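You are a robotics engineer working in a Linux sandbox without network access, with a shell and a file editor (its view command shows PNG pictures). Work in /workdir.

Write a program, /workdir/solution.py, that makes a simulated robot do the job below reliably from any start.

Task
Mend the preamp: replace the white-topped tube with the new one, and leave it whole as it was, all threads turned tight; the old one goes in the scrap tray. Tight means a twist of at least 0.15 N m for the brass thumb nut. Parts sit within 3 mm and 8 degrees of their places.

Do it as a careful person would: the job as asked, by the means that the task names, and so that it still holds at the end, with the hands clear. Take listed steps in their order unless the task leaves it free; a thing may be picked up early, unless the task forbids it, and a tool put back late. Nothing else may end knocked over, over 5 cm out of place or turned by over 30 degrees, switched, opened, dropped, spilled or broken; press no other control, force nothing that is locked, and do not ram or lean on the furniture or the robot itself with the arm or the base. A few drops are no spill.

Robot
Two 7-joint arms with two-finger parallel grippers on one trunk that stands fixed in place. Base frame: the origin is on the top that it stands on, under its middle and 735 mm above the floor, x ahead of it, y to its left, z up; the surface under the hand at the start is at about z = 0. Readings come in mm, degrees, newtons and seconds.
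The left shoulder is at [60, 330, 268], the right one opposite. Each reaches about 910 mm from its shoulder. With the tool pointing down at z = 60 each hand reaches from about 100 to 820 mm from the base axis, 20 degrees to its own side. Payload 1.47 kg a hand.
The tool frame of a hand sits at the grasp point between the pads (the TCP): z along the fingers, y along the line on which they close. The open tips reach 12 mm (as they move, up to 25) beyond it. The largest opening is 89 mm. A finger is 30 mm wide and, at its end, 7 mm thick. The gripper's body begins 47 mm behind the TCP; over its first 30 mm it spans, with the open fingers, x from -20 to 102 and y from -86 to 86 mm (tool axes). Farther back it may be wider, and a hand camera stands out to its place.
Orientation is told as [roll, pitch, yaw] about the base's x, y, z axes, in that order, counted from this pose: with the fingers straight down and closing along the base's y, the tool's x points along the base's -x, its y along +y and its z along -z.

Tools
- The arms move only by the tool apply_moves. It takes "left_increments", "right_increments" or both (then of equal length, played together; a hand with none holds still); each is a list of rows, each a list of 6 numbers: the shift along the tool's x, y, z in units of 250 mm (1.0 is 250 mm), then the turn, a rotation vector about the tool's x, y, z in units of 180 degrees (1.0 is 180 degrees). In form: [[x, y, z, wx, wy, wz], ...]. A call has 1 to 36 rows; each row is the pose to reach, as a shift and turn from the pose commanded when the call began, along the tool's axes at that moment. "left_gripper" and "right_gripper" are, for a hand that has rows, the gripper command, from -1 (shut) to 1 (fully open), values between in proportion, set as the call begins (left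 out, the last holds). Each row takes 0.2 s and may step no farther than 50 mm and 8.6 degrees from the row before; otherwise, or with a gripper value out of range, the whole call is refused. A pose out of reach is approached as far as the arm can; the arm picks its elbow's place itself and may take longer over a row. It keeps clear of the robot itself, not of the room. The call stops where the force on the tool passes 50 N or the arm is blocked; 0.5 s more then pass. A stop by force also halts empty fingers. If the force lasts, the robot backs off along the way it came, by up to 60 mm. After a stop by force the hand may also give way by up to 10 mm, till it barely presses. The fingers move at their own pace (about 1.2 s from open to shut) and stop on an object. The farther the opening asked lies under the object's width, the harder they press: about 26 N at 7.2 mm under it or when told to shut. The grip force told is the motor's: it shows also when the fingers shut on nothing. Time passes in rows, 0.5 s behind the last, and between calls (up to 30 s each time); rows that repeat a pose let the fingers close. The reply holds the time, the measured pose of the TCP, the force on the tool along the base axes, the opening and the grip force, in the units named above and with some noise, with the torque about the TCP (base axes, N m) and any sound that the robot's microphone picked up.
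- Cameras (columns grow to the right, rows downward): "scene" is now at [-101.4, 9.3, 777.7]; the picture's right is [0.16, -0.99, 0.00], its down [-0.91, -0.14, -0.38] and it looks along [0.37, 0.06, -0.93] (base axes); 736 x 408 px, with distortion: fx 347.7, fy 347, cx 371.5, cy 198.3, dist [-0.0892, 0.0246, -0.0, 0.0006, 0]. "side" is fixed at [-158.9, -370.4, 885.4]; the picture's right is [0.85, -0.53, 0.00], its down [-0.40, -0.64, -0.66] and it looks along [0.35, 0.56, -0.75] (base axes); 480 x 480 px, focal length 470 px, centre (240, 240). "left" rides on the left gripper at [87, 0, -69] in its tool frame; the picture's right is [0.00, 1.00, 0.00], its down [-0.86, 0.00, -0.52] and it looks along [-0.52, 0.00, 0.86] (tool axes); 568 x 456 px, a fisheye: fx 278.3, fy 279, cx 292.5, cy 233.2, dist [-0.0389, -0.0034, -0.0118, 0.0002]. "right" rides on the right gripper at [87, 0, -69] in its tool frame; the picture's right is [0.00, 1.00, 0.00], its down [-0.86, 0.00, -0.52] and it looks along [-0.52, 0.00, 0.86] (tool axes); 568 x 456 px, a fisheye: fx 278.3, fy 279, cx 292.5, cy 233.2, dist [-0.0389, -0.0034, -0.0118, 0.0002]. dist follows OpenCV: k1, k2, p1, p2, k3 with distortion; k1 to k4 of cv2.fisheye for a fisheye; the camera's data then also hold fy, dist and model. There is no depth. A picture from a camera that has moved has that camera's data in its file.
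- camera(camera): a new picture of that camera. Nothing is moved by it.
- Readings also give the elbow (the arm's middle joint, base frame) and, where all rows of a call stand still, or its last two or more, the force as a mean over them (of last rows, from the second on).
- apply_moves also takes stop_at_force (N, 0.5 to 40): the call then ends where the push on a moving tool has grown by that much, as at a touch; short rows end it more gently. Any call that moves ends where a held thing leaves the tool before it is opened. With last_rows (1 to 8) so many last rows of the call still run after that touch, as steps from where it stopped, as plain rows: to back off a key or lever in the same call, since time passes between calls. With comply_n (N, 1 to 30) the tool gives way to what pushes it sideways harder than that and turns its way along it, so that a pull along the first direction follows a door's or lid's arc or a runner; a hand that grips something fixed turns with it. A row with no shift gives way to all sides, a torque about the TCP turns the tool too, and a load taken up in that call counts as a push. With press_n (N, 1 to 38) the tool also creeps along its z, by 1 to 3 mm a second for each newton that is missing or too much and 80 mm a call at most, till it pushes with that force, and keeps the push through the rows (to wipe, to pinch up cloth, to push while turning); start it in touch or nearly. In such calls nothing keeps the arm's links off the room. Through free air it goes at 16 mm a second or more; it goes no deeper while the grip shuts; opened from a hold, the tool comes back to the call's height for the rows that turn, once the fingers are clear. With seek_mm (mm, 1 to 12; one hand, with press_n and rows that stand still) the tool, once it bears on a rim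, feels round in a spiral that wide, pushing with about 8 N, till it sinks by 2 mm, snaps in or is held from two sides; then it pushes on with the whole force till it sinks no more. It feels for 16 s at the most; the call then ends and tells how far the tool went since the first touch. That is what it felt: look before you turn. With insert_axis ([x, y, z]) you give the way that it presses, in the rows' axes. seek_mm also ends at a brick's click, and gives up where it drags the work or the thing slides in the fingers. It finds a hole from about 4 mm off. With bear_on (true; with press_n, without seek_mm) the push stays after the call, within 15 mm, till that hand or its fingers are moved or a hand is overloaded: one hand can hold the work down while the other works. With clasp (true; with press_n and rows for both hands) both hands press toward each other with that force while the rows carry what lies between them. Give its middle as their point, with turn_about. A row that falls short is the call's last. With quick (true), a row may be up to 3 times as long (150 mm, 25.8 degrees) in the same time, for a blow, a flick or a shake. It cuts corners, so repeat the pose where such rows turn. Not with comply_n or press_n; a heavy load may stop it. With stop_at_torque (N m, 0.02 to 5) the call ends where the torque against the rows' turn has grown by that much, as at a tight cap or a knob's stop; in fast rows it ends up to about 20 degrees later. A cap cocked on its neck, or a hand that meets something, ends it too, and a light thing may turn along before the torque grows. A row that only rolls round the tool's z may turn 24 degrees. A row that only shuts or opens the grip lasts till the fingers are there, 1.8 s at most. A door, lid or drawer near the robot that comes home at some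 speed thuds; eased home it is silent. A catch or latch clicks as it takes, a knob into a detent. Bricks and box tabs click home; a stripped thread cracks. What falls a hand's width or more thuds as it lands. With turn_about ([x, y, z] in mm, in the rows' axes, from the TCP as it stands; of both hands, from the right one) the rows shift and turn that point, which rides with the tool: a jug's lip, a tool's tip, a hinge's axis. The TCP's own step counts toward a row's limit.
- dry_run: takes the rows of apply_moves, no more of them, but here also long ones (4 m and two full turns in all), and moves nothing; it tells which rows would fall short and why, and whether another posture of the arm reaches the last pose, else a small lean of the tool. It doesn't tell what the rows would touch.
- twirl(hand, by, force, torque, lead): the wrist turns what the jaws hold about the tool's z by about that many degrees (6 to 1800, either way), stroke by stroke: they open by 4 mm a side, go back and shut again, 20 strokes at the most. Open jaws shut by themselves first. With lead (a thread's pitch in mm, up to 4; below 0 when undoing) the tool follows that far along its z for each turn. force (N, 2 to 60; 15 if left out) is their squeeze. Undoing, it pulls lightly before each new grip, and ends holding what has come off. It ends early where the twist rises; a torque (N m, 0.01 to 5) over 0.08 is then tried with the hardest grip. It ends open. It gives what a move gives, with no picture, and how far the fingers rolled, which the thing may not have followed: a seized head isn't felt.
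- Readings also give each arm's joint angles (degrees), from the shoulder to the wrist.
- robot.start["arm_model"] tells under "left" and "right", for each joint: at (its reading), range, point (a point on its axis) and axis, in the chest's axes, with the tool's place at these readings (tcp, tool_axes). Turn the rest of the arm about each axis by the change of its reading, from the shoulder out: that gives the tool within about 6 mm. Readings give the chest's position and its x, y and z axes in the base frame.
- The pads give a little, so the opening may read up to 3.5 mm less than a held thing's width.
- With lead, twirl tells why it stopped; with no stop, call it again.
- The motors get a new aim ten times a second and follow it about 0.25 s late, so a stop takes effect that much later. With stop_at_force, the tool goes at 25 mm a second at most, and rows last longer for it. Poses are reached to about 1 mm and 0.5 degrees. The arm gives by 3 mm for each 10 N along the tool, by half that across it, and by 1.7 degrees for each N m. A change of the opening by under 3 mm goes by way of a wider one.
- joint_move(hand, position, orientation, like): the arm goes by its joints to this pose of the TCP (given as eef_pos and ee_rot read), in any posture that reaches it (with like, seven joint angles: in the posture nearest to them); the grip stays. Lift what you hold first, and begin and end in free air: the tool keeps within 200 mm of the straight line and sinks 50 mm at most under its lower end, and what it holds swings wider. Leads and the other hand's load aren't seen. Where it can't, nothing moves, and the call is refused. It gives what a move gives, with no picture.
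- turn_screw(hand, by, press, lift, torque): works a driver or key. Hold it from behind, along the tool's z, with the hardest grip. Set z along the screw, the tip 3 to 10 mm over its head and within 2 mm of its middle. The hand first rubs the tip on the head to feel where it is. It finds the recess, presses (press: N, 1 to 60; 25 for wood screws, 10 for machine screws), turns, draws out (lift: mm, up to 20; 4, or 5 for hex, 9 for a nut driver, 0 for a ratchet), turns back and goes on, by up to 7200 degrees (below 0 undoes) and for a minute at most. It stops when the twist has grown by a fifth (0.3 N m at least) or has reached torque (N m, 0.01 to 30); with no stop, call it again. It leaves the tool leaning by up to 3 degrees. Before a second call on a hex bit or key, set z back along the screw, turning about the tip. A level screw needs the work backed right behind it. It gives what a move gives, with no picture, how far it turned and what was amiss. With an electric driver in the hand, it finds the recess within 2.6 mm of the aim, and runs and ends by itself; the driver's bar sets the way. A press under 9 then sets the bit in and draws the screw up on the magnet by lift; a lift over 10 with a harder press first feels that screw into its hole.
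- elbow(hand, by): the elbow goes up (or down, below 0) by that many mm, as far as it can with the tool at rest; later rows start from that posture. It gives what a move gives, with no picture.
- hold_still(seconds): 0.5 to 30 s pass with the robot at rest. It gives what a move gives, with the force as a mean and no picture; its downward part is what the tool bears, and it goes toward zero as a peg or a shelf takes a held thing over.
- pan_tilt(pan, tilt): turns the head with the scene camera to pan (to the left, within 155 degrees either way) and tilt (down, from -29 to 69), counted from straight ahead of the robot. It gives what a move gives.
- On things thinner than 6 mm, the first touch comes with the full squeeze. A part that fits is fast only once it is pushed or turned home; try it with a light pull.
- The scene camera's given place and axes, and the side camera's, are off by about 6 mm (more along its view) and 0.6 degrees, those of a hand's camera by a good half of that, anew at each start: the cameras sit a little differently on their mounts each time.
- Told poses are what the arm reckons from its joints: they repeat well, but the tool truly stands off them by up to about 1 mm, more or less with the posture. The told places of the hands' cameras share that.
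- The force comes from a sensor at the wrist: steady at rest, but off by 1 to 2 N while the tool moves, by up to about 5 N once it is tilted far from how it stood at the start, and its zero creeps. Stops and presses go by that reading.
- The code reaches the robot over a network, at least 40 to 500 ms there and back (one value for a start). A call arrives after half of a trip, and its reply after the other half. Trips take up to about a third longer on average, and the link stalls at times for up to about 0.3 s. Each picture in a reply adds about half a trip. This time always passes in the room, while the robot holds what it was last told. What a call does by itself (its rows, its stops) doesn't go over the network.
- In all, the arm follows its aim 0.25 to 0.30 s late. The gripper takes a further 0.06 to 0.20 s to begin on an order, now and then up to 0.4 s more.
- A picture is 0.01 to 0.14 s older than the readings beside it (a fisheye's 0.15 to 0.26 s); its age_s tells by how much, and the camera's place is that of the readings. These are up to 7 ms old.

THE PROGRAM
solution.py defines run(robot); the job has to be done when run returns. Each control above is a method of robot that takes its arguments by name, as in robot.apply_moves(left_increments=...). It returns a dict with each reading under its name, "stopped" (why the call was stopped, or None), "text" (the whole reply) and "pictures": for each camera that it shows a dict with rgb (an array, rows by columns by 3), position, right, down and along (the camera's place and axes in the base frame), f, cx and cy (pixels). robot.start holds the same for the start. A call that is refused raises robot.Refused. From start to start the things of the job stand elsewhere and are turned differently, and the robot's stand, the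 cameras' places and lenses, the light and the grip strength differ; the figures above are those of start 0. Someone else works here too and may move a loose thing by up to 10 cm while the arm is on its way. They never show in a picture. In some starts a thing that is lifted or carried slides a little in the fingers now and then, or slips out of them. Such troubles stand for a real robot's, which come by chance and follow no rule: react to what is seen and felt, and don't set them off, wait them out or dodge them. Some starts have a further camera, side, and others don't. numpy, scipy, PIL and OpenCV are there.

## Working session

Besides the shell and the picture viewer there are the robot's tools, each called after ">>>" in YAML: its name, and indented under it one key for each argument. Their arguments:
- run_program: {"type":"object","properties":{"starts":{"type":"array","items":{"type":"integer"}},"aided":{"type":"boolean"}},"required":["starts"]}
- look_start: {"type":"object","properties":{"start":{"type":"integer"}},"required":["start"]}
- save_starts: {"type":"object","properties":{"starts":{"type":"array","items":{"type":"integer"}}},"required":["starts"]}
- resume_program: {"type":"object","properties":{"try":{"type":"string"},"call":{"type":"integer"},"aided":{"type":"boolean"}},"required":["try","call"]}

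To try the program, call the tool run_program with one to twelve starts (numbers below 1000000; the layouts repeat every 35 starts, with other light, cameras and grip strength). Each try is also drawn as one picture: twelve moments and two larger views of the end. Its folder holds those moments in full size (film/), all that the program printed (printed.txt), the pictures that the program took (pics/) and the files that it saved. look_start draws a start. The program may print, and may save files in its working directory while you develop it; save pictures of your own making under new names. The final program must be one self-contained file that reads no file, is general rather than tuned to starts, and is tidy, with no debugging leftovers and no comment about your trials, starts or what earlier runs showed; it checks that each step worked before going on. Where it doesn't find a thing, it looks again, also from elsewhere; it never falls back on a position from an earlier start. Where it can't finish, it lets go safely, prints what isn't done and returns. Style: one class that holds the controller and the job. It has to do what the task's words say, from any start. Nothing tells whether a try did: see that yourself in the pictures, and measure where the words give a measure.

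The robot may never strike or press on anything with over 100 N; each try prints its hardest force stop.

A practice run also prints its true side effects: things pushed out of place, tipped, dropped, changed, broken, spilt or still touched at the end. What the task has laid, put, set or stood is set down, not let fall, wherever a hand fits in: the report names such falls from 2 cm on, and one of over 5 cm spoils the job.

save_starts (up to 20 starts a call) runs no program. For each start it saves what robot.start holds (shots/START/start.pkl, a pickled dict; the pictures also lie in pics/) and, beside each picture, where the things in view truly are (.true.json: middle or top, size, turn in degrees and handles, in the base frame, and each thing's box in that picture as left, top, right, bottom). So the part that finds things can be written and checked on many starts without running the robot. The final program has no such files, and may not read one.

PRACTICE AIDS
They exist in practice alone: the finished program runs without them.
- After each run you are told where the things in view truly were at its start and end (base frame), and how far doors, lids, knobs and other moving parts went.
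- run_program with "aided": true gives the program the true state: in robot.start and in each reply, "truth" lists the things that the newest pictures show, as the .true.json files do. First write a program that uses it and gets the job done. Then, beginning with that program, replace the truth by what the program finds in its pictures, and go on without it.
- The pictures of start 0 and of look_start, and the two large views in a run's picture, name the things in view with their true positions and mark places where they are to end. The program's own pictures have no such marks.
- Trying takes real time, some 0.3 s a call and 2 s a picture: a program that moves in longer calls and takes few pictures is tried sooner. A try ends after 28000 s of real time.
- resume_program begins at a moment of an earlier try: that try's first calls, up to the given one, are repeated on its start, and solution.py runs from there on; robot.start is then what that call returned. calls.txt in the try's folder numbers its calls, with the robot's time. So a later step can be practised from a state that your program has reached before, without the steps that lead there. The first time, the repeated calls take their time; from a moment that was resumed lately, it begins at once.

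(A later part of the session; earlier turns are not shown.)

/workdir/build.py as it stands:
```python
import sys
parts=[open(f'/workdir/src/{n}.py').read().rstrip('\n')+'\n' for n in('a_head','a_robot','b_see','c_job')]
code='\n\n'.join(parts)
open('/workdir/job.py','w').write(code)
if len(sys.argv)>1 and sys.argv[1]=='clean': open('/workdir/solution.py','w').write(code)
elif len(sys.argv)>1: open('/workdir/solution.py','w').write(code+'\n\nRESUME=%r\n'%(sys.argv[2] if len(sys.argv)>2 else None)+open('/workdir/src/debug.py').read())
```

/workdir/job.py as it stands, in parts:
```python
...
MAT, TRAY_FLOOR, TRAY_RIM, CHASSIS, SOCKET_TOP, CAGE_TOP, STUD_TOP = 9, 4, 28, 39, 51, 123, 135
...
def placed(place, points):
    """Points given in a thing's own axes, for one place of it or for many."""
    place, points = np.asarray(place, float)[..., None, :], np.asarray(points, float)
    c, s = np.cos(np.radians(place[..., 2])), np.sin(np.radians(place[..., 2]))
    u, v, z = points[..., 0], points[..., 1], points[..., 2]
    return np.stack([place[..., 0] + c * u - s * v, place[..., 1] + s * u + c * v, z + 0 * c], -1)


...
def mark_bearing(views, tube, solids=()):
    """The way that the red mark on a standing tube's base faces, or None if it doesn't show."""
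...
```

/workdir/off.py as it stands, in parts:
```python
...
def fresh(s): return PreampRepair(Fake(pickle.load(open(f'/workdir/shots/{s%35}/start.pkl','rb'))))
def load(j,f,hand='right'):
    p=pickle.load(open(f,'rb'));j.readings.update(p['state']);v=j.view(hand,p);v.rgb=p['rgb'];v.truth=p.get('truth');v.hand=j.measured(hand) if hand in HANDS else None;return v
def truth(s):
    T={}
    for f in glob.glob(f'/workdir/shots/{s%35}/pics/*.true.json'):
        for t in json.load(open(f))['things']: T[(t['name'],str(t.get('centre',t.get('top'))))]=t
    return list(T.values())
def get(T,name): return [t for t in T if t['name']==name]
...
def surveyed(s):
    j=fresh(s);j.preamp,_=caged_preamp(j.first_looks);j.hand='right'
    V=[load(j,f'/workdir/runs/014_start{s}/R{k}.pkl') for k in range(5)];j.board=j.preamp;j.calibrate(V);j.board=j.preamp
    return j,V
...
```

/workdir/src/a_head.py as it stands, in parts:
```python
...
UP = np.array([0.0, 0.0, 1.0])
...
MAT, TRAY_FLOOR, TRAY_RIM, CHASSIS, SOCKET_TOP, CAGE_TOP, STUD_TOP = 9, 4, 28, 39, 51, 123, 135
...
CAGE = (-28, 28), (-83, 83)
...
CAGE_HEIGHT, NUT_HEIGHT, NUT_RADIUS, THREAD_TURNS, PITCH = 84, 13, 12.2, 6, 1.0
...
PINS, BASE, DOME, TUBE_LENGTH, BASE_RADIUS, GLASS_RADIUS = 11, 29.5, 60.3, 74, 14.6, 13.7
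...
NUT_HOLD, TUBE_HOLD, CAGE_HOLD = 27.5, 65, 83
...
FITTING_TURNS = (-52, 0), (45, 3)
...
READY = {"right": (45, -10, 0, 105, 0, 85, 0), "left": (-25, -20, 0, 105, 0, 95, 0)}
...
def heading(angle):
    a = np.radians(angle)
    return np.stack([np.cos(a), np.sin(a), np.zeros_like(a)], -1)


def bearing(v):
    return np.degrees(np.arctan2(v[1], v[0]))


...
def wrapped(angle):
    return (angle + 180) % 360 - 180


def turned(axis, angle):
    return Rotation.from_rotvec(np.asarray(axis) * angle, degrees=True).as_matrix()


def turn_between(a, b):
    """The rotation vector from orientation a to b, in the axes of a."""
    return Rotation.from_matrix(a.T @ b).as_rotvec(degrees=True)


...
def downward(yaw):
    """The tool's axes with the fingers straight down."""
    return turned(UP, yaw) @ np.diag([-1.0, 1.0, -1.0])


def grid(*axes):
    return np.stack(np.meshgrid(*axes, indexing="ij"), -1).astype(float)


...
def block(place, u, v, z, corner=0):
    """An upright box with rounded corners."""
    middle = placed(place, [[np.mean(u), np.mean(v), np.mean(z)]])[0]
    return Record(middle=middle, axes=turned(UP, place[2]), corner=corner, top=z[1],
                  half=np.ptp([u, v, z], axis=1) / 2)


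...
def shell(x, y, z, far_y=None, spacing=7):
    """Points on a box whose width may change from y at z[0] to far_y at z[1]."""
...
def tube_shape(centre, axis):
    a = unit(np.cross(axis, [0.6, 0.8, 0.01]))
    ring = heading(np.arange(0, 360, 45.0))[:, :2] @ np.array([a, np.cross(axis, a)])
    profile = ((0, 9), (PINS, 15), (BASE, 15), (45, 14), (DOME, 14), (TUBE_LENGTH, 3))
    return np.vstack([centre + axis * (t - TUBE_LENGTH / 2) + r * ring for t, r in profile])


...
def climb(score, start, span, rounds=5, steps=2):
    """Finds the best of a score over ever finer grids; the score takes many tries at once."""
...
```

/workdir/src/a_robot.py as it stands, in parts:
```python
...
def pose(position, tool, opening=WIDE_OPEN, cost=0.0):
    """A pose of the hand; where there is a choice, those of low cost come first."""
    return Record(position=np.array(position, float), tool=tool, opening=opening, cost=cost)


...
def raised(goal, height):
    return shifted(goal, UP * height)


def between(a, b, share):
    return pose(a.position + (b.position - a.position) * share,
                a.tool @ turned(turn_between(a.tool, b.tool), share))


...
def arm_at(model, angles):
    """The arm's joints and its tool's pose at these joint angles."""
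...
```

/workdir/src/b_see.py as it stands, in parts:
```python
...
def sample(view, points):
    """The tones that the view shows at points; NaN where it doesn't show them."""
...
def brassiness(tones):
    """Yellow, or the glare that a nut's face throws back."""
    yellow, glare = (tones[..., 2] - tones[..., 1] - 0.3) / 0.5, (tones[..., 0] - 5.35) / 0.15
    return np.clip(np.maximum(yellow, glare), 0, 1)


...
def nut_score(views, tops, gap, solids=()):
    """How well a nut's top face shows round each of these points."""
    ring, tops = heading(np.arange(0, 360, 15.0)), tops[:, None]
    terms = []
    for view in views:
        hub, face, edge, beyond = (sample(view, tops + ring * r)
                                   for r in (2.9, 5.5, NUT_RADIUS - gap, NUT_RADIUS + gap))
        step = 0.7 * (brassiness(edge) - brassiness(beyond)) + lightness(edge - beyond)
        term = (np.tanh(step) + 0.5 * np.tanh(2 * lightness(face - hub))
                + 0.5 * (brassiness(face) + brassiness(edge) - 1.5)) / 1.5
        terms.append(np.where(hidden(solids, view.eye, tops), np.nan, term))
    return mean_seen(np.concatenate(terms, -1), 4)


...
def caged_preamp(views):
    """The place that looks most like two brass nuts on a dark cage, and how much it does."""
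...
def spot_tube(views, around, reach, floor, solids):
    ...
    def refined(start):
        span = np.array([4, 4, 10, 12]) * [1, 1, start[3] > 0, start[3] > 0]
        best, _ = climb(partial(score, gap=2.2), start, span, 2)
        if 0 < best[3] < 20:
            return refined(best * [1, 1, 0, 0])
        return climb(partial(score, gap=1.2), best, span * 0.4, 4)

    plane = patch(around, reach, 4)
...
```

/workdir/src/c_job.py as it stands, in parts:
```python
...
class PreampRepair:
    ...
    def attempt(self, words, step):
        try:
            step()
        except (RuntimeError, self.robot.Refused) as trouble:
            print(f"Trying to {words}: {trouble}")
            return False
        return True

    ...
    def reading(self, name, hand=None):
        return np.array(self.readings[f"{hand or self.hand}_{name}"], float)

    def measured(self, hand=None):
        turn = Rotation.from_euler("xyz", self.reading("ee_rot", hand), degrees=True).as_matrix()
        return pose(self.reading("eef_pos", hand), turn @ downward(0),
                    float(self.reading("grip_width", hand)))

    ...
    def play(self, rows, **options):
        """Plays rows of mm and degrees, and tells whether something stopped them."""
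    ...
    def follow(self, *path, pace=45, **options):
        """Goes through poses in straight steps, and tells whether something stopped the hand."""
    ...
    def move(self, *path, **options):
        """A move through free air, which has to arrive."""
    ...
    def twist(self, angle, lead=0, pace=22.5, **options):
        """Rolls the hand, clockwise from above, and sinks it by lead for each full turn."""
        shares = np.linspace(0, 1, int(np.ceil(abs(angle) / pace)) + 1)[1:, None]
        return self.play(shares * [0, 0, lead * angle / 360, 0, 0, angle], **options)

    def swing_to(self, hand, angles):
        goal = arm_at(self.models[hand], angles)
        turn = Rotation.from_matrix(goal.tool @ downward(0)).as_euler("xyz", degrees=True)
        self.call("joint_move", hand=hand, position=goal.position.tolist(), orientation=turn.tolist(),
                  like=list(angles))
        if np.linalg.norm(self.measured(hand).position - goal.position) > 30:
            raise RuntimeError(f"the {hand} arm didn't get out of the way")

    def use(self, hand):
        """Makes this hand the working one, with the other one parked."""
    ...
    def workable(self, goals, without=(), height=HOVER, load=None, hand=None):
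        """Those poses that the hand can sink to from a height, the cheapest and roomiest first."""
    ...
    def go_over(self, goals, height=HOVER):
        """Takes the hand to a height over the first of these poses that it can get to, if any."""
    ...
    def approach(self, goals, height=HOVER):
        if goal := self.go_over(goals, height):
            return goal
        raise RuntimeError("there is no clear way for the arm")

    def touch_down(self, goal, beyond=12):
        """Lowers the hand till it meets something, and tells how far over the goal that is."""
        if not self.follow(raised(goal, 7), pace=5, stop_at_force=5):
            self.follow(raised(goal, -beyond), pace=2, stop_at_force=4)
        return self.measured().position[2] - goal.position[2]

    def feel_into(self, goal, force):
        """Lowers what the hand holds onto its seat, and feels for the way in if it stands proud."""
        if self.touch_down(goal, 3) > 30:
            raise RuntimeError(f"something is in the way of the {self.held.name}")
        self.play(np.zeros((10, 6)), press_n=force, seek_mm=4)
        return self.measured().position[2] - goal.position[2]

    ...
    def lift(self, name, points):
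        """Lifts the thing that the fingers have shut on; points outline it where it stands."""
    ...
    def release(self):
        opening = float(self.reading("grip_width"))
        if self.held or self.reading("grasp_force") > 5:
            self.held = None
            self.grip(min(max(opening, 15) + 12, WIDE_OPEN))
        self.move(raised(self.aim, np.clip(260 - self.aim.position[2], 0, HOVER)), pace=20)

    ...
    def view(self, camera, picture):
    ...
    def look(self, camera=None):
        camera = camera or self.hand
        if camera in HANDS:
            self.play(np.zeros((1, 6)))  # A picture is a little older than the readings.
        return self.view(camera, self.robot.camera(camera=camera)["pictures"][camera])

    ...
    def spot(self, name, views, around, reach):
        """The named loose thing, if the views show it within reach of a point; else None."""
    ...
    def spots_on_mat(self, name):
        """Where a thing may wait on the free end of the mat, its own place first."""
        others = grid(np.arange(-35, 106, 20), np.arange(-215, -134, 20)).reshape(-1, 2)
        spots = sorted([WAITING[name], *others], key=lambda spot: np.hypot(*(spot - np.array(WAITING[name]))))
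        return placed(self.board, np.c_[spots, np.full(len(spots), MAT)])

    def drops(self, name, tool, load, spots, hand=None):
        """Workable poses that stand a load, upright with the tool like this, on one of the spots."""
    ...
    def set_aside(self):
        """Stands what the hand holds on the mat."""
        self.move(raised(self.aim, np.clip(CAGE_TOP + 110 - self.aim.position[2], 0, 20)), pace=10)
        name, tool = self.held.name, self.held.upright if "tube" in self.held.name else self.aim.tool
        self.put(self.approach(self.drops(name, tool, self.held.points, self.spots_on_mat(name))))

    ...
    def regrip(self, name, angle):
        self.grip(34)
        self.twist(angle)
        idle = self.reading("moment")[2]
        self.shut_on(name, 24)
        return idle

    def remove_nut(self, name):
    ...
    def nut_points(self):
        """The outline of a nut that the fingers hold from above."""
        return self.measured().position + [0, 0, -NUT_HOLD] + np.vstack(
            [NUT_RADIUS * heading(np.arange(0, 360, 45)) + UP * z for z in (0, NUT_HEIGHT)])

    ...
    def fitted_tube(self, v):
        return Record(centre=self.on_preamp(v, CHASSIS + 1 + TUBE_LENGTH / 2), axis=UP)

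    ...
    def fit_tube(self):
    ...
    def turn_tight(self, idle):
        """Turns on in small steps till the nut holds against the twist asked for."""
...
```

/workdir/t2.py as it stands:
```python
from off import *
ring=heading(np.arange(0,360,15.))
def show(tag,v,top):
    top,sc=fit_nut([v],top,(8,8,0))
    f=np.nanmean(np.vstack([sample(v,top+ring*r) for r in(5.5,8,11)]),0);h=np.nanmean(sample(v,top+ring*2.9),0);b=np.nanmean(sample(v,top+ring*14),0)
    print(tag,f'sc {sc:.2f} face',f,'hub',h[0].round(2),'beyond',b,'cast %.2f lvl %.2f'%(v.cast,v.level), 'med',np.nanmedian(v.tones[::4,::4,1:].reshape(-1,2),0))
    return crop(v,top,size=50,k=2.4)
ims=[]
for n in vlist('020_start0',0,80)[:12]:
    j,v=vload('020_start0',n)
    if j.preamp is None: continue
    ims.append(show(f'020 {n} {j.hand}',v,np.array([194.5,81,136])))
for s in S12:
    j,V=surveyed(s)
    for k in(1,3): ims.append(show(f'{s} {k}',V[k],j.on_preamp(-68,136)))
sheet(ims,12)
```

View /workdir/v/m.png

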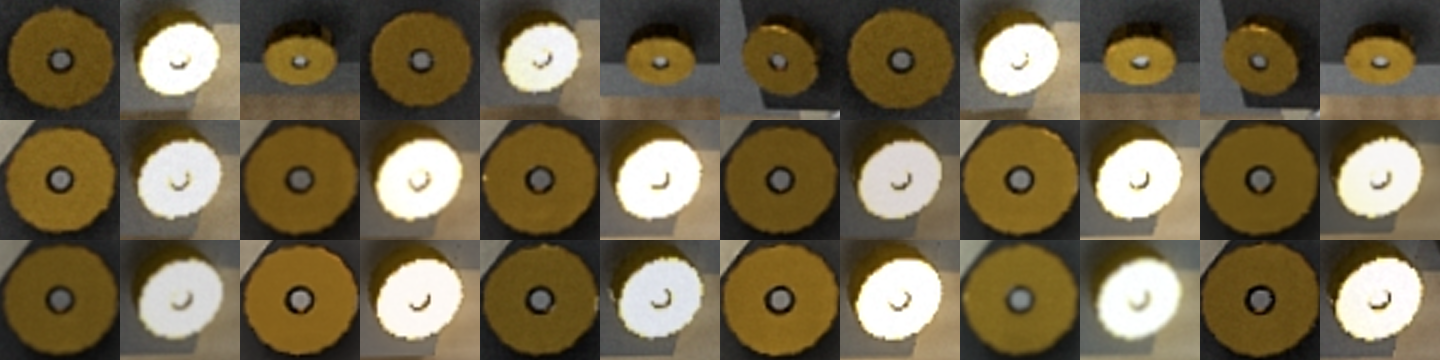

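```bash
cd /workdir && python3 - <<'E'
import re
def sub(f,a,b,n=1):
    s=open(f).read();assert s.count(a)>=1,(f,a);assert n==0 or s.count(a)==n,(s.count(a),a);open(f,'w').write(s.replace(a,b))
B='src/b_see.py'
sub(B,"yellow, glare = (tones[..., 2] - tones[..., 1] - 0.3) / 0.5, (tones[..., 0] - 5.35) / 0.15","yellow, glare = (tones[..., 2] - tones[..., 1] - 0.3) / 0.35, (tones[..., 0] - 5.2) / 0.15")
sub(B,"""        hub, face, edge, beyond = (sample(view, tops + ring * r)
                                   for r in (2.9, 5.5, NUT_RADIUS - gap, NUT_RADIUS + gap))""","""        blur = max(gap, np.linalg.norm(view.eye - tops[0]) / 180)
        hub, face, edge, beyond = (sample(view, tops + ring * r)
                                   for r in (2.9, 5.5, NUT_RADIUS - blur, NUT_RADIUS + blur))""")
sub(B,"""        best, _ = climb(partial(score, gap=2.2), start, span, 2)
        if 0 < best[3] < 20:
            return refined(best * [1, 1, 0, 0])
        return climb(partial(score, gap=1.2), best, span * 0.4, 4)
""","""        best, _ = climb(partial(score, gap=2.2), start, span, 2)
        best, value = climb(partial(score, gap=1.2), best, span * 0.4, 4)
        return refined(best * [1, 1, 0, 0]) if start[3] > 0 and best[3] < 22 else (best, value)
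""")
E
cat > sub.py <<'E'
def sub(f,a,b,n=1):
    f='/workdir/src/'+{'H':'a_head','R':'a_robot','S':'b_see','J':'c_job','D':'debug'}[f]+'.py'
    s=open(f).read();assert s.count(a)>=1,(f,a);assert n==0 or s.count(a)==n,(s.count(a),a);open(f,'w').write(s.replace(a,b))
E
python3 build.py && python3 t2.py | awk '{printf "%s:%s ", $1, ($3=="sc"?$4:$5)}'; cat > t3.py <<'E'
from off import *
o=[]
for s in range(35):
    j=fresh(s);p,sc=caged_preamp(j.first_looks);C=get(truth(s),'tube cage')[0]['centre'];o.append(f"{s}:{np.hypot(*(p[:2]-C[:2])):.0f}/{p[2]:.0f}/{sc:.2f}")
print();print(*o)
E
python3 t3.py
```

```text
020:0.82 020:0.73 020:0.59 020:0.64 020:0.68 020:0.47 020:0.50 020:0.84 020:0.71 020:0.57 020:0.54 020:0.44 0:0.87 0:0.74 1:0.86 1:0.75 2:0.87 2:0.73 6:0.89 6:0.70 10:0.88 10:0.74 11:0.89 11:0.76 13:0.85 13:0.71 18:0.89 18:0.76 19:0.87 19:0.77 22:0.91 22:0.75 24:0.77 24:0.72 34:0.91 34:0.80 
0:4/0/2.40 1:6/0/1.65 2:9/0/2.32 3:4/0/2.68 4:3/0/3.15 5:4/0/2.21 6:1/0/2.65 7:8/0/1.42 8:2/0/2.75 9:12/0/2.45 10:4/0/2.77 11:5/0/3.44 12:3/0/3.07 13:8/0/1.47 14:2/0/2.30 15:9/0/2.57 16:2/0/3.43 17:2/0/2.44 18:4/0/1.55 19:1/0/2.66 20:5/0/3.02 21:5/0/2.91 22:2/0/3.25 23:1/0/2.02 24:9/0/2.54 25:2/0/3.09 26:5/0/2.64 27:4/0/2.47 28:6/0/2.59 29:2/0/2.51 30:3/0/3.21 31:2/0/3.08 32:3/0/2.49 33:3/0/3.22 34:4/0/3.21
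```

```bash
cd /workdir && cat > t1.py <<'E'
from off import *
o=[]
for s in range(35):
    T=truth(s);C=np.array(get(T,'tube cage')[0]['centre'])
    for t in get(T,'tube'):
        p=np.array(t['centre'])-C*[1,1,0]
        if np.hypot(p[0],p[1]-26)>5: o.append(f"{s}:C{C[0]:.0f},{C[1]:.0f}({p[0]:.0f},{p[1]:.0f},{p[2]:.0f})t{t['tilt']}")
    if s in(1,2):
        for t in T:
            if 'shirt' in t['name']: print(t['name'],t['top_z'],(np.array(t['corners'])-C*[1,1,0]).astype(int).tolist())
print(*o)
E
python3 t1.py
```

```text
teal band t-shirt 125.0 [[262, 317, 5], [302, 394, 13], [149, 525, 6], [114, 440, 11]]
orange band t-shirt 125.0 [[261, -525, 6], [296, -440, 11], [148, -317, 5], [109, -394, 13]]
orange band t-shirt 125.0 [[261, -525, 6], [296, -440, 11], [148, -317, 5], [109, -394, 13]]
teal band t-shirt 125.0 [[262, 317, 5], [302, 394, 13], [149, 524, 6], [114, 440, 11]]
0:C195,150(-108,70,37)t0 1:C195,150(28,233,46)t0 2:C245,200(93,130,36)t53 3:C245,200(-15,140,46)t0 4:C245,200(-111,-18,37)t0 5:C245,200(-13,223,46)t0 6:C195,150(45,133,35)t57 7:C245,200(-44,149,46)t0 8:C245,200(-104,21,37)t0 9:C245,200(6,252,37)t0 10:C245,250(86,348,15)t92 11:C245,200(-94,-58,37)t0 12:C195,150(-12,223,46)t0 13:C245,200(-52,137,46)t0 14:C245,200(63,221,46)t0 15:C245,200(1,272,37)t0 16:C245,200(58,234,46)t0 17:C245,200(91,145,46)t0 18:C195,150(14,141,23)t92 19:C245,200(-70,149,37)t0 20:C245,200(25,229,46)t0 21:C245,200(14,262,37)t0 22:C245,200(-1,139,23)t92 23:C195,150(-100,-8,37)t0 24:C245,200(-90,204,14)t92 25:C245,200(-111,28,37)t0 26:C245,200(27,162,46)t0 27:C245,200(38,238,46)t0 28:C245,200(22,215,46)t0 29:C245,200(96,131,36)t55 30:C245,200(-109,-5,37)t0 31:C245,200(69,134,46)t0 32:C245,200(36,251,37)t0 33:C245,200(28,195,46)t0 34:C245,200(-33,-160,46)t0
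```

View /workdir/shots/1/pics/000_scene.png

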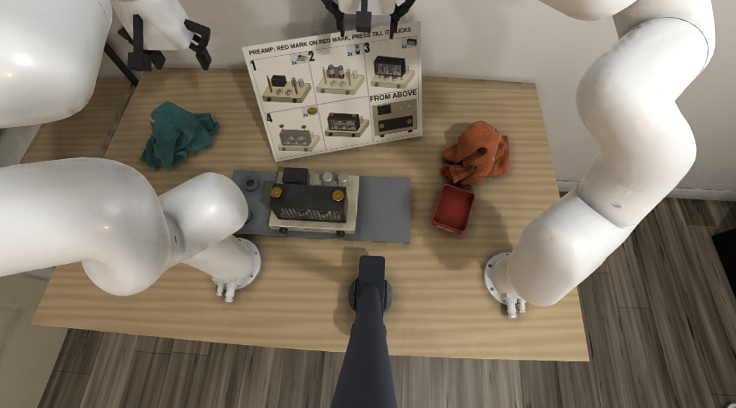

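```bash
cd /workdir && python3 - <<'E'
from sub import sub
sub('H','''WAITING = {"cage": (-15, -207), "new tube": (85, -208), "left nut": (48, -140),
           "right nut": (98, -140), "old tube": (85, -208)}''','''WAITING = {"cage": (-15, -204), "new tube": (85, -212), "old tube": (85, -212),
           "left nut": (40, -138), "right nut": (98, -138)}''')
sub('J','''        if self.held:
            self.attempt(f"set the {self.held.name} down", self.set_aside)
        if self.hand and not self.held:
            self.attempt("draw back", self.release)
''','''        for _ in range(3):
            if self.held:
                self.attempt(f"set the {self.held.name} down", self.set_aside)
            if self.hand and not self.held:
                self.attempt("let go", self.release)
            if not self.hand or self.attempt("draw back", self.withdraw) and not self.held:
                return
''')
sub('J','''        if self.follow(*path, path[-1], **options):
            raise RuntimeError(f"the hand was stopped ({self.readings['stopped']})")
        now = self.measured()
        if (np.linalg.norm(now.position - self.aim.position) > 6
                or np.linalg.norm(turn_between(now.tool, self.aim.tool)) > 4):
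            self.aim = now
            raise RuntimeError("the arm fell short")
        self.aim = between(self.aim, now, 0.5)
''','''        for way in (path, path[-1:]):
            if self.follow(*way, way[-1], **options):
                raise RuntimeError(f"the hand was stopped ({self.readings['stopped']})")
            now = self.measured()
            if (np.linalg.norm(now.position - self.aim.position) < 3
                    and np.linalg.norm(turn_between(now.tool, self.aim.tool)) < 2):
                self.aim = between(self.aim, now, 0.5)
                return
            self.aim = now
        raise RuntimeError("the arm fell short")
''')
sub('J','''        self.approach([arm_at(self.models[self.hand], READY[self.hand])], 0)
''','''        """Takes the working arm back to its ready posture, high over the things."""
        if not self.go_over([arm_at(self.models[self.hand], READY[self.hand])], 0):
            self.follow(raised(self.aim, max(330 - self.aim.position[2], 0)))
        self.swing_to(self.hand, READY[self.hand])
        self.aim = self.measured()
''')
sub('J','''                + [block(board, (140 + 40 * k, 400), (-330, 260), (0, 55 + 55 * k)) for k in range(5)]
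''','''                + [block(board, (140 + 40 * k, 400), (-550, 550) if k < 2 else (-330, 260), (0, 55 + 55 * k))
                   for k in range(5)]
''')
sub('J','''        others = grid(np.arange(-35, 106, 20), np.arange(-215, -134, 20)).reshape(-1, 2)
''','''        others = (grid(np.arange(-20, 81, 20), [-215, -198]) if name == "cage" else
                  grid(np.arange(40, 101, 15), np.arange(-220, -129, 15))).reshape(-1, 2)
''')
sub('J','''for turn in turns], [name, "tray"], load=load, hand=hand) for spot in spots)''','''for turn in turns], without, load=load, hand=hand) for spot in spots)''')
sub('J','''        opening = 75 if name == "cage" else 42
''','''        opening, without = 75 if name == "cage" else 42, [name, "tray"] if name == "old tube" else [name]
''')
sub('J','self.workable(grasps, [name, "tray"], hand=hand)','self.workable(grasps, [name], hand=hand)')
sub('J','if not -11 < self.touch_down(goal) < 25:','if not -11 < self.touch_down(goal) < 14:')
sub('J','if score < 0.2 or mark is None:','if score < 0.1 or mark is None:')
sub('J','''        self.approach([goal], 100)
        hand, view = self.measured(), self.look()
        tube = Record(centre=hand.position - UP * (TUBE_HOLD - TUBE_LENGTH / 2), axis=UP)
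        tube.centre, score = fit_tube([view], tube, (3, 3, 3))
        mark = mark_bearing([view], tube)
        if score < 0.15 or mark is None:
            raise RuntimeError("the new tube has shifted in the fingers")
        turn = turned(UP, wrapped(self.preamp[2] + 180 - mark))
        goal = pose(self.fitted_tube(self.socket).centre + turn @ (hand.position - tube.centre), turn @ hand.tool)
        self.move(raised(goal, 100))
        if self.feel_into(goal, 20) > 4:
            raise RuntimeError("the new tube's pins don't go in")
        start = self.aim
        if not self.follow(raised(start, 7), pace=1, stop_at_force=3):
            raise RuntimeError("the new tube isn't fast in its socket")
        self.play(np.zeros((5, 6)), press_n=15)
''','''        self.approach([goal], 100)
        if self.feel_into(goal, 20) > 8 or self.comes_loose(3):
            raise RuntimeError("the new tube's pins don't go in")
''')
sub('J','''                start = self.aim
                if not self.follow(raised(start, 5), pace=1, stop_at_force=5):
                    self.lift(name, self.nut_points())
                    return self.set_aside()
                self.follow(start)
''','''                if self.comes_loose(5):
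                    self.lift(name, self.nut_points())
                    return self.set_aside()
''')
sub('J','''    def sink_to(self, goal):''','''    def comes_loose(self, force):
        """Tries what the fingers hold with a light pull."""
        start = self.aim
        if not self.follow(raised(start, 6), pace=1, stop_at_force=force):
            return True
        self.follow(start)
        return False

    def sink_to(self, goal):''')
sub('J','''        self.move(raised(self.aim, np.clip(CAGE_TOP + 110 - self.aim.position[2], 0, 20)), pace=10)
''','''        self.move(raised(self.aim, np.clip(CAGE_TOP + 110 - self.aim.position[2], 0, 20)), pace=10)
''')
sub('J','''        self.grip_nut_on_stud(name, v, 180)
        idle = []
        for _ in range(4 * THREAD_TURNS):
            if self.twist(180, PITCH, 15, stop_at_torque=0.12) and self.turn_tight(np.mean(idle or [0])):
                break
            middle = bearing(self.aim.position - self.models["right"].point[0]) - 230
            idle.append(self.regrip(name, -((middle + 90 - bearing(-self.aim.tool[:, 0]) + 45) % 360 - 45)))
        else:
            raise RuntimeError(f"the {name} doesn't get tight")
        height = self.measured().position[2]
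        self.release()
''','''        self.grip_nut_on_stud(name, v, 180)
        start, idle = self.aim, [self.reading("moment")[2]]
        for _ in range(4 * THREAD_TURNS):
            if self.twist(180, PITCH, 15, stop_at_torque=0.12) and self.turn_tight(np.mean(idle)):
                break
            stroke = (turn_between(start.tool, self.aim.tool)[2] + 45) % 360 - 45
            idle.append(self.regrip(name, -stroke))
        else:
            raise RuntimeError(f"the {name} doesn't get tight")
        self.release()
        top, _ = self.sight_nut_on_stud(name, v, -180)
        if top[2] > CAGE_TOP + NUT_HEIGHT + 2.5:
            self.remove_nut(name)
            raise RuntimeError(f"the {name} got tight before it was down")
''')
sub('J','''    def grip_nut_on_stud(self, name, v, turn):
        """Centres the hand on a nut by two opposite views, and shuts it at one end of a stroke.

        Returns the height of the nut's top. A stroke is half a turn, with the camera off the left arm.
        """
        self.use("right")''','''    def sight_nut_on_stud(self, name, v, turn):
        """A nut's top as seen from both ends of a stroke, and the yaw at which the stroke begins.

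        A stroke is half a turn, on the side that keeps the hand's camera off the left arm.
        """
        self.use("right")''')
sub('J','''        grasp = pose(top + UP * (NUT_HOLD - NUT_HEIGHT + 0.5), downward(middle + turn / 2))
''','''        return top, middle + turn / 2

    def grip_nut_on_stud(self, name, v, turn):
        """Shuts the hand on a nut for a stroke, and tells the height of the nut's top."""
        top, yaw = self.sight_nut_on_stud(name, v, turn)
        grasp = pose(top + UP * (NUT_HOLD - NUT_HEIGHT + 0.5), downward(yaw))
''')
sub('D',"if ok and 'draw back' not in words and not words.endswith(' down')","if ok and words not in('draw back','let go') and not words.endswith(' down')")
E
python3 build.py dev && cat > t4.py <<'E'
from off import *
# waiting layout feasibility
for s in (0,1,2,10):
    j,V=surveyed(s);j.spot('tray',V,j.board,700);j.hand='right';t0=time.time()
    def rel(g): return np.round(g.position-np.r_[j.board[:2],0]).tolist(),round(bearing(-g.tool[:,0])),round(g.cost,1)
    def place(name,load,tool):
        g=next(j.drops(name,tool,load,j.spots_on_mat(name)));P=g.position+load@g.tool.T
        j.loose[name]=block((0,0,0),*np.c_[P.min(0),P.max(0)],12*(name!='cage'));j.fitted.pop(name,None);return name,rel(g)
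    o=[]
    tool=downward(0);o.append(place('new tube',(tube_shape(np.array([0,0,-28.]),UP))@tool,tool))
    nut=np.vstack([NUT_RADIUS*heading(np.arange(0,360,45))+UP*(z-NUT_HOLD) for z in(0,13)])
    tool=downward(-68)
    for n in('left nut','right nut'): o.append(place(n,nut@tool,tool))
    tool=downward(-90);o.append(place('cage',shell(*CAGE,(-83,1),spacing=14)@tool,tool))
    print(s,*o)
    c=j.loose['new tube'].middle;bad=[]
    for mark in range(0,360,15):
        g=next(j.workable([pose(c+UP*28,downward(mark-180+t),45,k) for t,k in FITTING_TURNS],['new tube']),None)
        bad.append('X' if g is None else round(g.cost))
    print(bad,round(time.time()-t0,1))
E
python3 t4.py
```

```text
0 ('new tube', ([85.0, -212.0, 74.0], 0, np.float64(0.0))) ('left nut', ([40.0, -145.0, 36.0], 157, np.float64(12.5))) ('right nut', ([85.0, -145.0, 36.0], -83, np.float64(11.0))) ('cage', ([-15.0, -204.0, 92.0], -90, np.float64(2.9)))
[0, 0, 0, 0, 0, 0, 0, 0, 0, 0, 0, 0, 0, 0, 0, 0, 0, 0, 3, 3, 0, 0, 0, 0] 0.7
1 ('new tube', ([85.0, -212.0, 74.0], 0, np.float64(0.0))) ('left nut', ([40.0, -145.0, 36.0], 157, np.float64(12.5))) ('right nut', ([85.0, -145.0, 36.0], -83, np.float64(11.0))) ('cage', ([-20.0, -198.0, 92.0], -90, np.float64(11.2)))
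[0, 0, 0, 0, 0, 0, 0, 0, 0, 0, 0, 0, 0, 0, 0, 0, 0, 0, 3, 3, 0, 0, 0, 0] 0.9
2 ('new tube', ([85.0, -212.0, 74.0], 0, np.float64(0.0))) ('left nut', ([40.0, -145.0, 36.0], 157, np.float64(12.5))) ('right nut', ([85.0, -145.0, 36.0], -83, np.float64(11.0))) ('cage', ([-15.0, -204.0, 92.0], -90, np.float64(2.9)))
[0, 0, 0, 0, 0, 0, 0, 0, 0, 0, 0, 0, 0, 0, 0, 0, 0, 0, 3, 3, 0, 0, 0, 0] 0.7
10 ('new tube', ([86.0, -212.0, 74.0], 0, np.float64(0.0))) ('left nut', ([41.0, -145.0, 36.0], 157, np.float64(12.5))) ('right nut', ([86.0, -145.0, 36.0], -83, np.float64(11.0))) ('cage', ([-14.0, -204.0, 92.0], -90, np.float64(3.3)))
[0, 0, 0, 0, 0, 0, 0, 0, 0, 0, 0, 0, 0, 0, 0, 0, 0, 0, 0, 3, 3, 0, 0, 0] 0.9
```

```bash
cd /workdir && cat > t5.py <<'E'
from off import *
import job,itertools,copy
j0,V=surveyed(2);j0.spot('tray',V,j0.board,700);j0.hand='right'
nut=np.vstack([NUT_RADIUS*heading(np.arange(0,360,45))+UP*(z-NUT_HOLD) for z in(0,13)])
R=[]
for lu,ru,v,tu,tv in itertools.product((40,45),(88,95),(-148,-153,-158),(75,85,95),(-215,)):
    j=copy.copy(j0);j.loose=dict(j0.loose);j.fitted=dict(j0.fitted)
    def place(name,load,tool,at):
        g=next(j.drops(name,tool,load,placed(j.board,[[*at,MAT]])),None)
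        if g is None: return 99
        P=g.position+load@g.tool.T
        j.loose[name]=block((0,0,0),*np.c_[P.min(0),P.max(0)],12*(name!='cage'));j.fitted.pop(name,None);return round(g.cost,1)
    tool=downward(0);o=[place('new tube',(tube_shape(np.array([0,0,-28.]),UP))@tool,tool,(tu,tv))]
    tool=downward(-68);o+=[place('left nut',nut@tool,tool,(lu,v)),place('right nut',nut@tool,tool,(ru,v))]
    tool=downward(-90);o.append(place('cage',shell(*CAGE,(-83,1),spacing=14)@tool,tool,(-15,-204)))
    R.append((sum(o),(lu,ru,v,tu,tv),[float(x) for x in o]))
for r in sorted(R)[:8]: print(r)
E
python3 t5.py
```

```text
(np.float64(15.7), (40, 88, -158, 95, -215), [0.0, 2.4, 10.5, 2.8])
(np.float64(16.200000000000003), (45, 95, -158, 95, -215), [0.0, 2.7, 11.4, 2.1])
(np.float64(16.3), (45, 88, -158, 95, -215), [0.0, 2.7, 11.5, 2.1])
(np.float64(16.6), (40, 95, -158, 95, -215), [0.0, 2.4, 11.4, 2.8])
(np.float64(17.900000000000002), (40, 88, -158, 85, -215), [0.0, 4.7, 10.4, 2.8])
(np.float64(18.900000000000002), (40, 95, -158, 85, -215), [0.0, 4.7, 11.4, 2.8])
(np.float64(19.5), (40, 88, -153, 95, -215), [0.0, 6.2, 10.5, 2.8])
(np.float64(19.7), (40, 88, -153, 85, -215), [0.0, 7.4, 10.0, 2.3])
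```

```bash
cd /workdir && python3 - <<'E'
from sub import sub
sub('H','''"new tube": (85, -212), "old tube": (85, -212),
           "left nut": (40, -138), "right nut": (98, -138)}''','''"new tube": (92, -215), "old tube": (92, -215),
           "left nut": (40, -158), "right nut": (94, -158)}''')
E
python3 build.py dev && python3 t4.py | grep cage
```

```text
0 ('new tube', ([92.0, -215.0, 74.0], 0, np.float64(0.0))) ('left nut', ([40.0, -158.0, 36.0], 157, np.float64(3.6))) ('right nut', ([94.0, -158.0, 36.0], -83, np.float64(11.2))) ('cage', ([-15.0, -204.0, 92.0], -90, np.float64(2.8)))
1 ('new tube', ([92.0, -215.0, 74.0], 0, np.float64(0.0))) ('left nut', ([40.0, -158.0, 36.0], 157, np.float64(3.6))) ('right nut', ([94.0, -158.0, 36.0], -83, np.float64(11.2))) ('cage', ([-20.0, -198.0, 92.0], -90, np.float64(11.2)))
2 ('new tube', ([92.0, -215.0, 74.0], 0, np.float64(0.0))) ('left nut', ([40.0, -158.0, 36.0], 157, np.float64(3.6))) ('right nut', ([94.0, -158.0, 36.0], -83, np.float64(11.2))) ('cage', ([-15.0, -204.0, 92.0], -90, np.float64(2.8)))
10 ('new tube', ([93.0, -214.0, 74.0], 0, np.float64(0.0))) ('left nut', ([41.0, -158.0, 36.0], 157, np.float64(3.4))) ('right nut', ([95.0, -157.0, 36.0], -83, np.float64(11.2))) ('cage', ([-14.0, -204.0, 92.0], -90, np.float64(3.1)))
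```

>>> run_program:
  starts: [3,11]
  aided: true

```text
start 3: the program ran to its end; ended at 1433 s after 738 calls; force stops 0; side effects: none; picture: runs/021_start3/film.png
truly, at the start (base frame, mm): tube cage middle [245.0, 200.0, 81.0], turned -90.0 degrees; tube middle [245.0, 226.0, 77.0], turned -90.0 degrees; tube middle [230.0, 340.0, 46.0], turned -56.0 degrees; brass thumb nut middle [245.0, 268.0, 129.0], turned -90.0 degrees; brass thumb nut middle [245.0, 132.0, 129.0], turned -90.0 degrees; white-topped tube middle [245.0, 174.0, 77.0], turned -90.0 degrees; scrap tray top [229.0, -238.0, 4.0], turned -93.0 degrees; preamp leaflet middle [504.0, 210.0, 133.0], turned -91.0 degrees; tube preamp middle [269.0, 200.0, 72.0], turned -90.0 degrees; preamp board middle [275.0, 200.0, 12.0], turned -90.0 degrees; teal band t-shirt middle [455.0, 622.0, 36.0], its own corners (two of the hem, then the upper outer ends) [[376.0, 622.0, 2.0], [448.0, 633.0, 2.0], [502.0, 529.0, 1.0], [400.0, 705.0, 1.0]], the middle of its top edge [537.0, 609.0, 5.0], 19% lying open; orange band t-shirt middle [445.0, -222.0, 36.0], its own corners (two of the hem, then the upper outer ends) [[524.0, -222.0, 2.0], [452.0, -233.0, 2.0], [398.0, -129.0, 1.0], [500.0, -305.0, 1.0]], the middle of its top edge [363.0, -209.0, 5.0], 19% lying open
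truly, at the end (base frame, mm): tube cage middle [230.0, -4.0, 51.0], turned -90.0 degrees; tube middle [246.0, 227.0, 77.0], turned -90.0 degrees; tube middle [246.0, 174.0, 77.0], turned -87.0 degrees; brass thumb nut middle [286.0, 42.0, 16.0], turned 136.0 degrees; brass thumb nut middle [339.0, 43.0, 16.0], turned 70.0 degrees; white-topped tube middle [232.0, -229.0, 41.0], turned -81.0 degrees; scrap tray top [229.0, -238.0, 4.0], turned -93.0 degrees; teal band t-shirt middle [455.0, 622.0, 36.0], its own corners (two of the hem, then the upper outer ends) [[376.0, 622.0, 2.0], [448.0, 633.0, 2.0], [502.0, 529.0, 1.0], [400.0, 705.0, 1.0]], the middle of its top edge [537.0, 609.0, 5.0], 19% lying open; orange band t-shirt middle [445.0, -222.0, 36.0], its own corners (two of the hem, then the upper outer ends) [[524.0, -222.0, 2.0], [452.0, -233.0, 2.0], [398.0, -129.0, 1.0], [500.0, -305.0, 1.0]], the middle of its top edge [363.0, -209.0, 5.0], 19% lying open; scrap tray middle [229.0, -238.0, 14.0], turned -93.0 degrees; preamp leaflet middle [504.0, 210.0, 133.0], turned -91.0 degrees
Trying to take off the left nut: there is no clear way for the arm
Trying to take off the left nut: there is no clear way for the arm
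Trying to take off the left nut: there is no clear way for the arm
Trying to fit the new tube: there is no clear way for the arm
Trying to put the cage back: the cage isn't to be seen
Trying to put the cage back: the cage isn't to be seen
Trying to put the cage back: the cage isn't to be seen
Trying to put the cage back: the cage isn't to be seen
Trying to put the cage back: the cage isn't to be seen
Not done: put the cage back; tighten the right nut; tighten the left nut

start 11: the program ran to its end; ended at 898 s after 579 calls; force stops 0; side effects: none; picture: runs/021_start11/film.png
truly, at the start (base frame, mm): tube cage middle [245.0, 200.0, 81.0], turned -90.0 degrees; tube middle [245.0, 226.0, 77.0], turned -90.0 degrees; tube middle [151.0, 142.0, 37.0], turned 58.0 degrees; brass thumb nut middle [245.0, 268.0, 129.0], turned -90.0 degrees; brass thumb nut middle [245.0, 132.0, 129.0], turned -90.0 degrees; white-topped tube middle [245.0, 174.0, 77.0], turned -90.0 degrees; scrap tray top [254.0, -232.0, 4.0], turned -78.0 degrees; preamp leaflet middle [486.0, 250.0, 133.0], turned -89.0 degrees; tube preamp middle [269.0, 200.0, 72.0], turned -90.0 degrees; preamp board middle [275.0, 200.0, 12.0], turned -90.0 degrees; orange band t-shirt middle [445.0, -222.0, 36.0], its own corners (two of the hem, then the upper outer ends) [[524.0, -223.0, 2.0], [452.0, -233.0, 2.0], [398.0, -130.0, 1.0], [500.0, -305.0, 1.0]], the middle of its top edge [363.0, -209.0, 5.0], 19% lying open; teal band t-shirt middle [455.0, 622.0, 36.0], its own corners (two of the hem, then the upper outer ends) [[376.0, 622.0, 2.0], [448.0, 633.0, 2.0], [502.0, 529.0, 1.0], [400.0, 705.0, 1.0]], the middle of its top edge [537.0, 609.0, 5.0], 19% lying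 open
truly, at the end (base frame, mm): tube cage middle [231.0, -4.0, 51.0], turned -90.0 degrees; tube middle [245.0, 226.0, 77.0], turned -90.0 degrees; tube middle [338.0, -15.0, 46.0], turned 58.0 degrees; brass thumb nut middle [285.0, 43.0, 16.0], turned -44.0 degrees; brass thumb nut middle [339.0, 42.0, 16.0], turned 71.0 degrees; white-topped tube middle [255.0, -224.0, 41.0], turned -90.0 degrees; scrap tray top [254.0, -232.0, 4.0], turned -78.0 degrees; orange band t-shirt middle [445.0, -222.0, 36.0], its own corners (two of the hem, then the upper outer ends) [[524.0, -223.0, 2.0], [452.0, -233.0, 2.0], [398.0, -130.0, 1.0], [500.0, -305.0, 1.0]], the middle of its top edge [363.0, -209.0, 5.0], 19% lying open; preamp leaflet middle [486.0, 250.0, 133.0], turned -89.0 degrees; tube preamp middle [269.0, 200.0, 72.0], turned -90.0 degrees; scrap tray middle [254.0, -232.0, 14.0], turned -78.0 degrees; preamp board middle [275.0, 200.0, 12.0], turned -90.0 degrees
Trying to take off the left nut: there is no clear way for the arm
Trying to take off the left nut: there is no clear way for the arm
Trying to fit the new tube: there is no clear way for the arm
Trying to fit the new tube: there is no clear way for the arm
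Trying to fit the new tube: there is no clear way for the arm
Trying to fit the new tube: there is no clear way for the arm
Trying to fit the new tube: there is no clear way for the arm
Not done: fit the new tube; put the cage back; tighten the right nut; tighten the left nut
```

```bash
cd /workdir; for r in 021_start3 021_start11; do grep '^##' runs/$r/log.txt | sed -n '1p;$p'; grep -B3 '^!!' runs/$r/log.txt | grep -v truth | sed 's/\[ */[/g; s/  */ /g; s/\. / /g; s/\.\]/]/g' | cut -c1-220 | head -32; done
```

```text
## find the preamp and the tray after call 0 19:25:44 preamp None
## move the hands clear after call 735 19:44:11 preamp [245.1 201.8  -0.2]
## take off the left nut after call 95 19:27:54 preamp [244.6 200.5 -0.3]
96 dry right hand would fall short: row 23, 24, 25, 26, 27, 28 (row 23: the arm would meet the robot's body; short by 6.0 mm and 139.0 degrees; another posture of the arm reaches the last pose)
!! there is no clear way for the arm
--
105 t204 r 1 [243.4 267.8 194 ] [-0 0 -67] F [0.1 -0.3 0.2] Mz 0.0 w 44.8 q [62 33 15 78 -9 70 -35] 
106 PIC right
107 dry right hand would fall short: row 26, 27 (row 26: joint 7 at its end (1 is at the shoulder); short by 0.0 mm and 12.0 degrees; another posture of the arm reaches the last pose)
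!! there is no clear way for the arm
--
116 t217 r 1 [244.6 268.3 194 ] [-0 0 -67] F [-0.3 -0.1 0.3] Mz 0.01 w 44.8 q [62 33 15 78 -8 70 -35] 
117 PIC right
118 dry right hand would fall short: row 26, 27 (row 26: joint 7 at its end (1 is at the shoulder); short by 0.0 mm and 12.0 degrees; another posture of the arm reaches the last pose)
!! there is no clear way for the arm
--
362 t646 r 6 [337.7 -11.5 90 ] [0 -0 95] F [-0.3 -0.3 0 ] Mz 0.0 w 26.8 q [112 9 -63 137 13 39 124] 
363 t647 r 4 [337.6 -11.5 144.8] [0 -0 95] F [-0.2 -0.7 0.4] Mz 0.0 w 26.8 q [114 -6 -65 134 -7 48 139] 
364 dry right hand would fall short: row 14, 15, 16, 17, 18, 19, 20, 21, 22, 23, 24 (row 14: the arm would meet the robot's body; short by 3.0 mm and 99.0 degrees; another posture of the arm reaches the last pose)
!! there is no clear way for the arm
--
496 t892 l 1 [225.4 201.6 223 ] [-0 0 0] F [0.1 -0.3 0.4] Mz 0.01 w 88.8 q [55 -59 -13 160 -12 78 -129] 
497 PIC left
 = spot_cage None
!! the cage isn't to be seen
--
561 t1030 l 1 [224.7 202.4 223.2] [-0 0 -0] F [-0.3 -0.6 -0.1] Mz 0.01 w 88.8 q [54 -59 -13 160 -11 78 -130] 
562 PIC left
 = spot_cage None
!! the cage isn't to be seen
--
617 t1149 l 1 [225.7 201.5 222.8] [-0 0 0] F [-0.6 -0.3 0.2] Mz 0.02 w 88.8 q [54 -59 -13 160 -11 78 -130] 
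618 PIC left
 = spot_cage None
## find the preamp and the tray after call 0 19:25:43 preamp None
## move the hands clear after call 576 19:36:51 preamp [244.4 200.3  -0.1]
## take off the left nut after call 79 19:27:28 preamp [244.6 200 -0.3]
80 dry right hand would fall short: row 23, 24, 25, 26, 27, 28 (row 23: the arm would meet the robot's body; short by 6.0 mm and 139.0 degrees; another posture of the arm reaches the last pose)
!! there is no clear way for the arm
--
89 t159 r 1 [243.5 266.9 192.8] [-0 -0 -67] F [-0.1 0 0.4] Mz 0.0 w 44.8 q [62 33 15 78 -9 70 -35] 
90 PIC right
91 dry right hand would fall short: row 26, 27 (row 26: joint 7 at its end (1 is at the shoulder); short by 0.0 mm and 12.0 degrees; another posture of the arm reaches the last pose)
!! there is no clear way for the arm
--
337 t578 r 6 [336.8 -14 90 ] [-0 0 91] F [-0.3 0 -0.1] Mz 0.0 w 26.9 q [118 10 -68 138 14 39 128] 
338 t580 r 4 [336.5 -14.4 143.9] [0 0 91] F [0 0 -0.2] Mz 0.01 w 26.9 q [121 -9 -71 135 -11 49 146] 
339 dry right hand would fall short: row 14, 15, 16, 17, 18 (row 14: the arm would meet the robot's body; short by 5.0 mm and 111.0 degrees; another posture of the arm reaches the last pose)
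!! there is no clear way for the arm
--
400 t663 r 6 [336.9 -13.9 89.7] [-0 -0 95] F [-0.7 -0.2 -0.4] Mz 0.01 w 26.9 q [30 4 18 138 -2 38 134] 
401 t665 r 4 [337.5 -14.4 144.1] [0 0 95] F [-0.6 0 -0.3] Mz 0.0 w 26.9 q [30 -3 19 135 1 48 132] 
402 dry right hand would fall short: row 13, 14, 15, 16, 17 (row 13: the arm would meet the robot's body; short by 5.0 mm and 117.0 degrees; another posture of the arm reaches the last pose)
!! there is no clear way for the arm
--
 = mark_bearing -31.99
458 dry right hand would fall short: row 14, 15, 16, 17, 18, 19, 20 (row 14: joint 2, 7 at its end (1 is at the shoulder); short by 3.0 mm and 78.0 degrees; another posture of the arm reaches the last pose)
459 dry right hand would fall short: row 25, 26 (row 25: joint 7 at its end (1 is at the shoulder); short by 1.0 mm and 94.0 degrees; another posture of the arm reaches the last pose)
!! there is no clear way for the arm
--
 = mark_bearing -33.4
506 dry right hand would fall short: row 14, 15, 16, 17, 18, 19, 20 (row 14: joint 2, 7 at its end (1 is at the shoulder); short by 3.0 mm and 77.0 degrees; another posture of the arm reaches the last pose)
507 dry right hand would fall short: row 26, 27 (row 26: joint 2, 7 at its end (1 is at the shoulder); short by 2.0 mm and 93.0 degrees; another posture of the arm reaches the last pose)
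!! there is no clear way for the arm
--
562 t874 r 6 [337.2 -16.8 90.3] [0 -0 100] F [-0.1 0.1 -0.8] Mz 0.01 w 26.9 q [31 3 18 138 -1 38 130] 
563 t876 r 4 [337.2 -16.6 144.3] [0 -0 100] F [-0.3 0.1 -0.6] Mz 0.0 w 26.9 q [30 -3 18 135 2 48 127] 
564 dry right hand would fall short: row 25, 26, 27, 28, 29, 30 (row 25: the arm would meet the robot's body; short by 3.0 mm and 111.0 degrees; another posture of the arm reaches the last pose)
```

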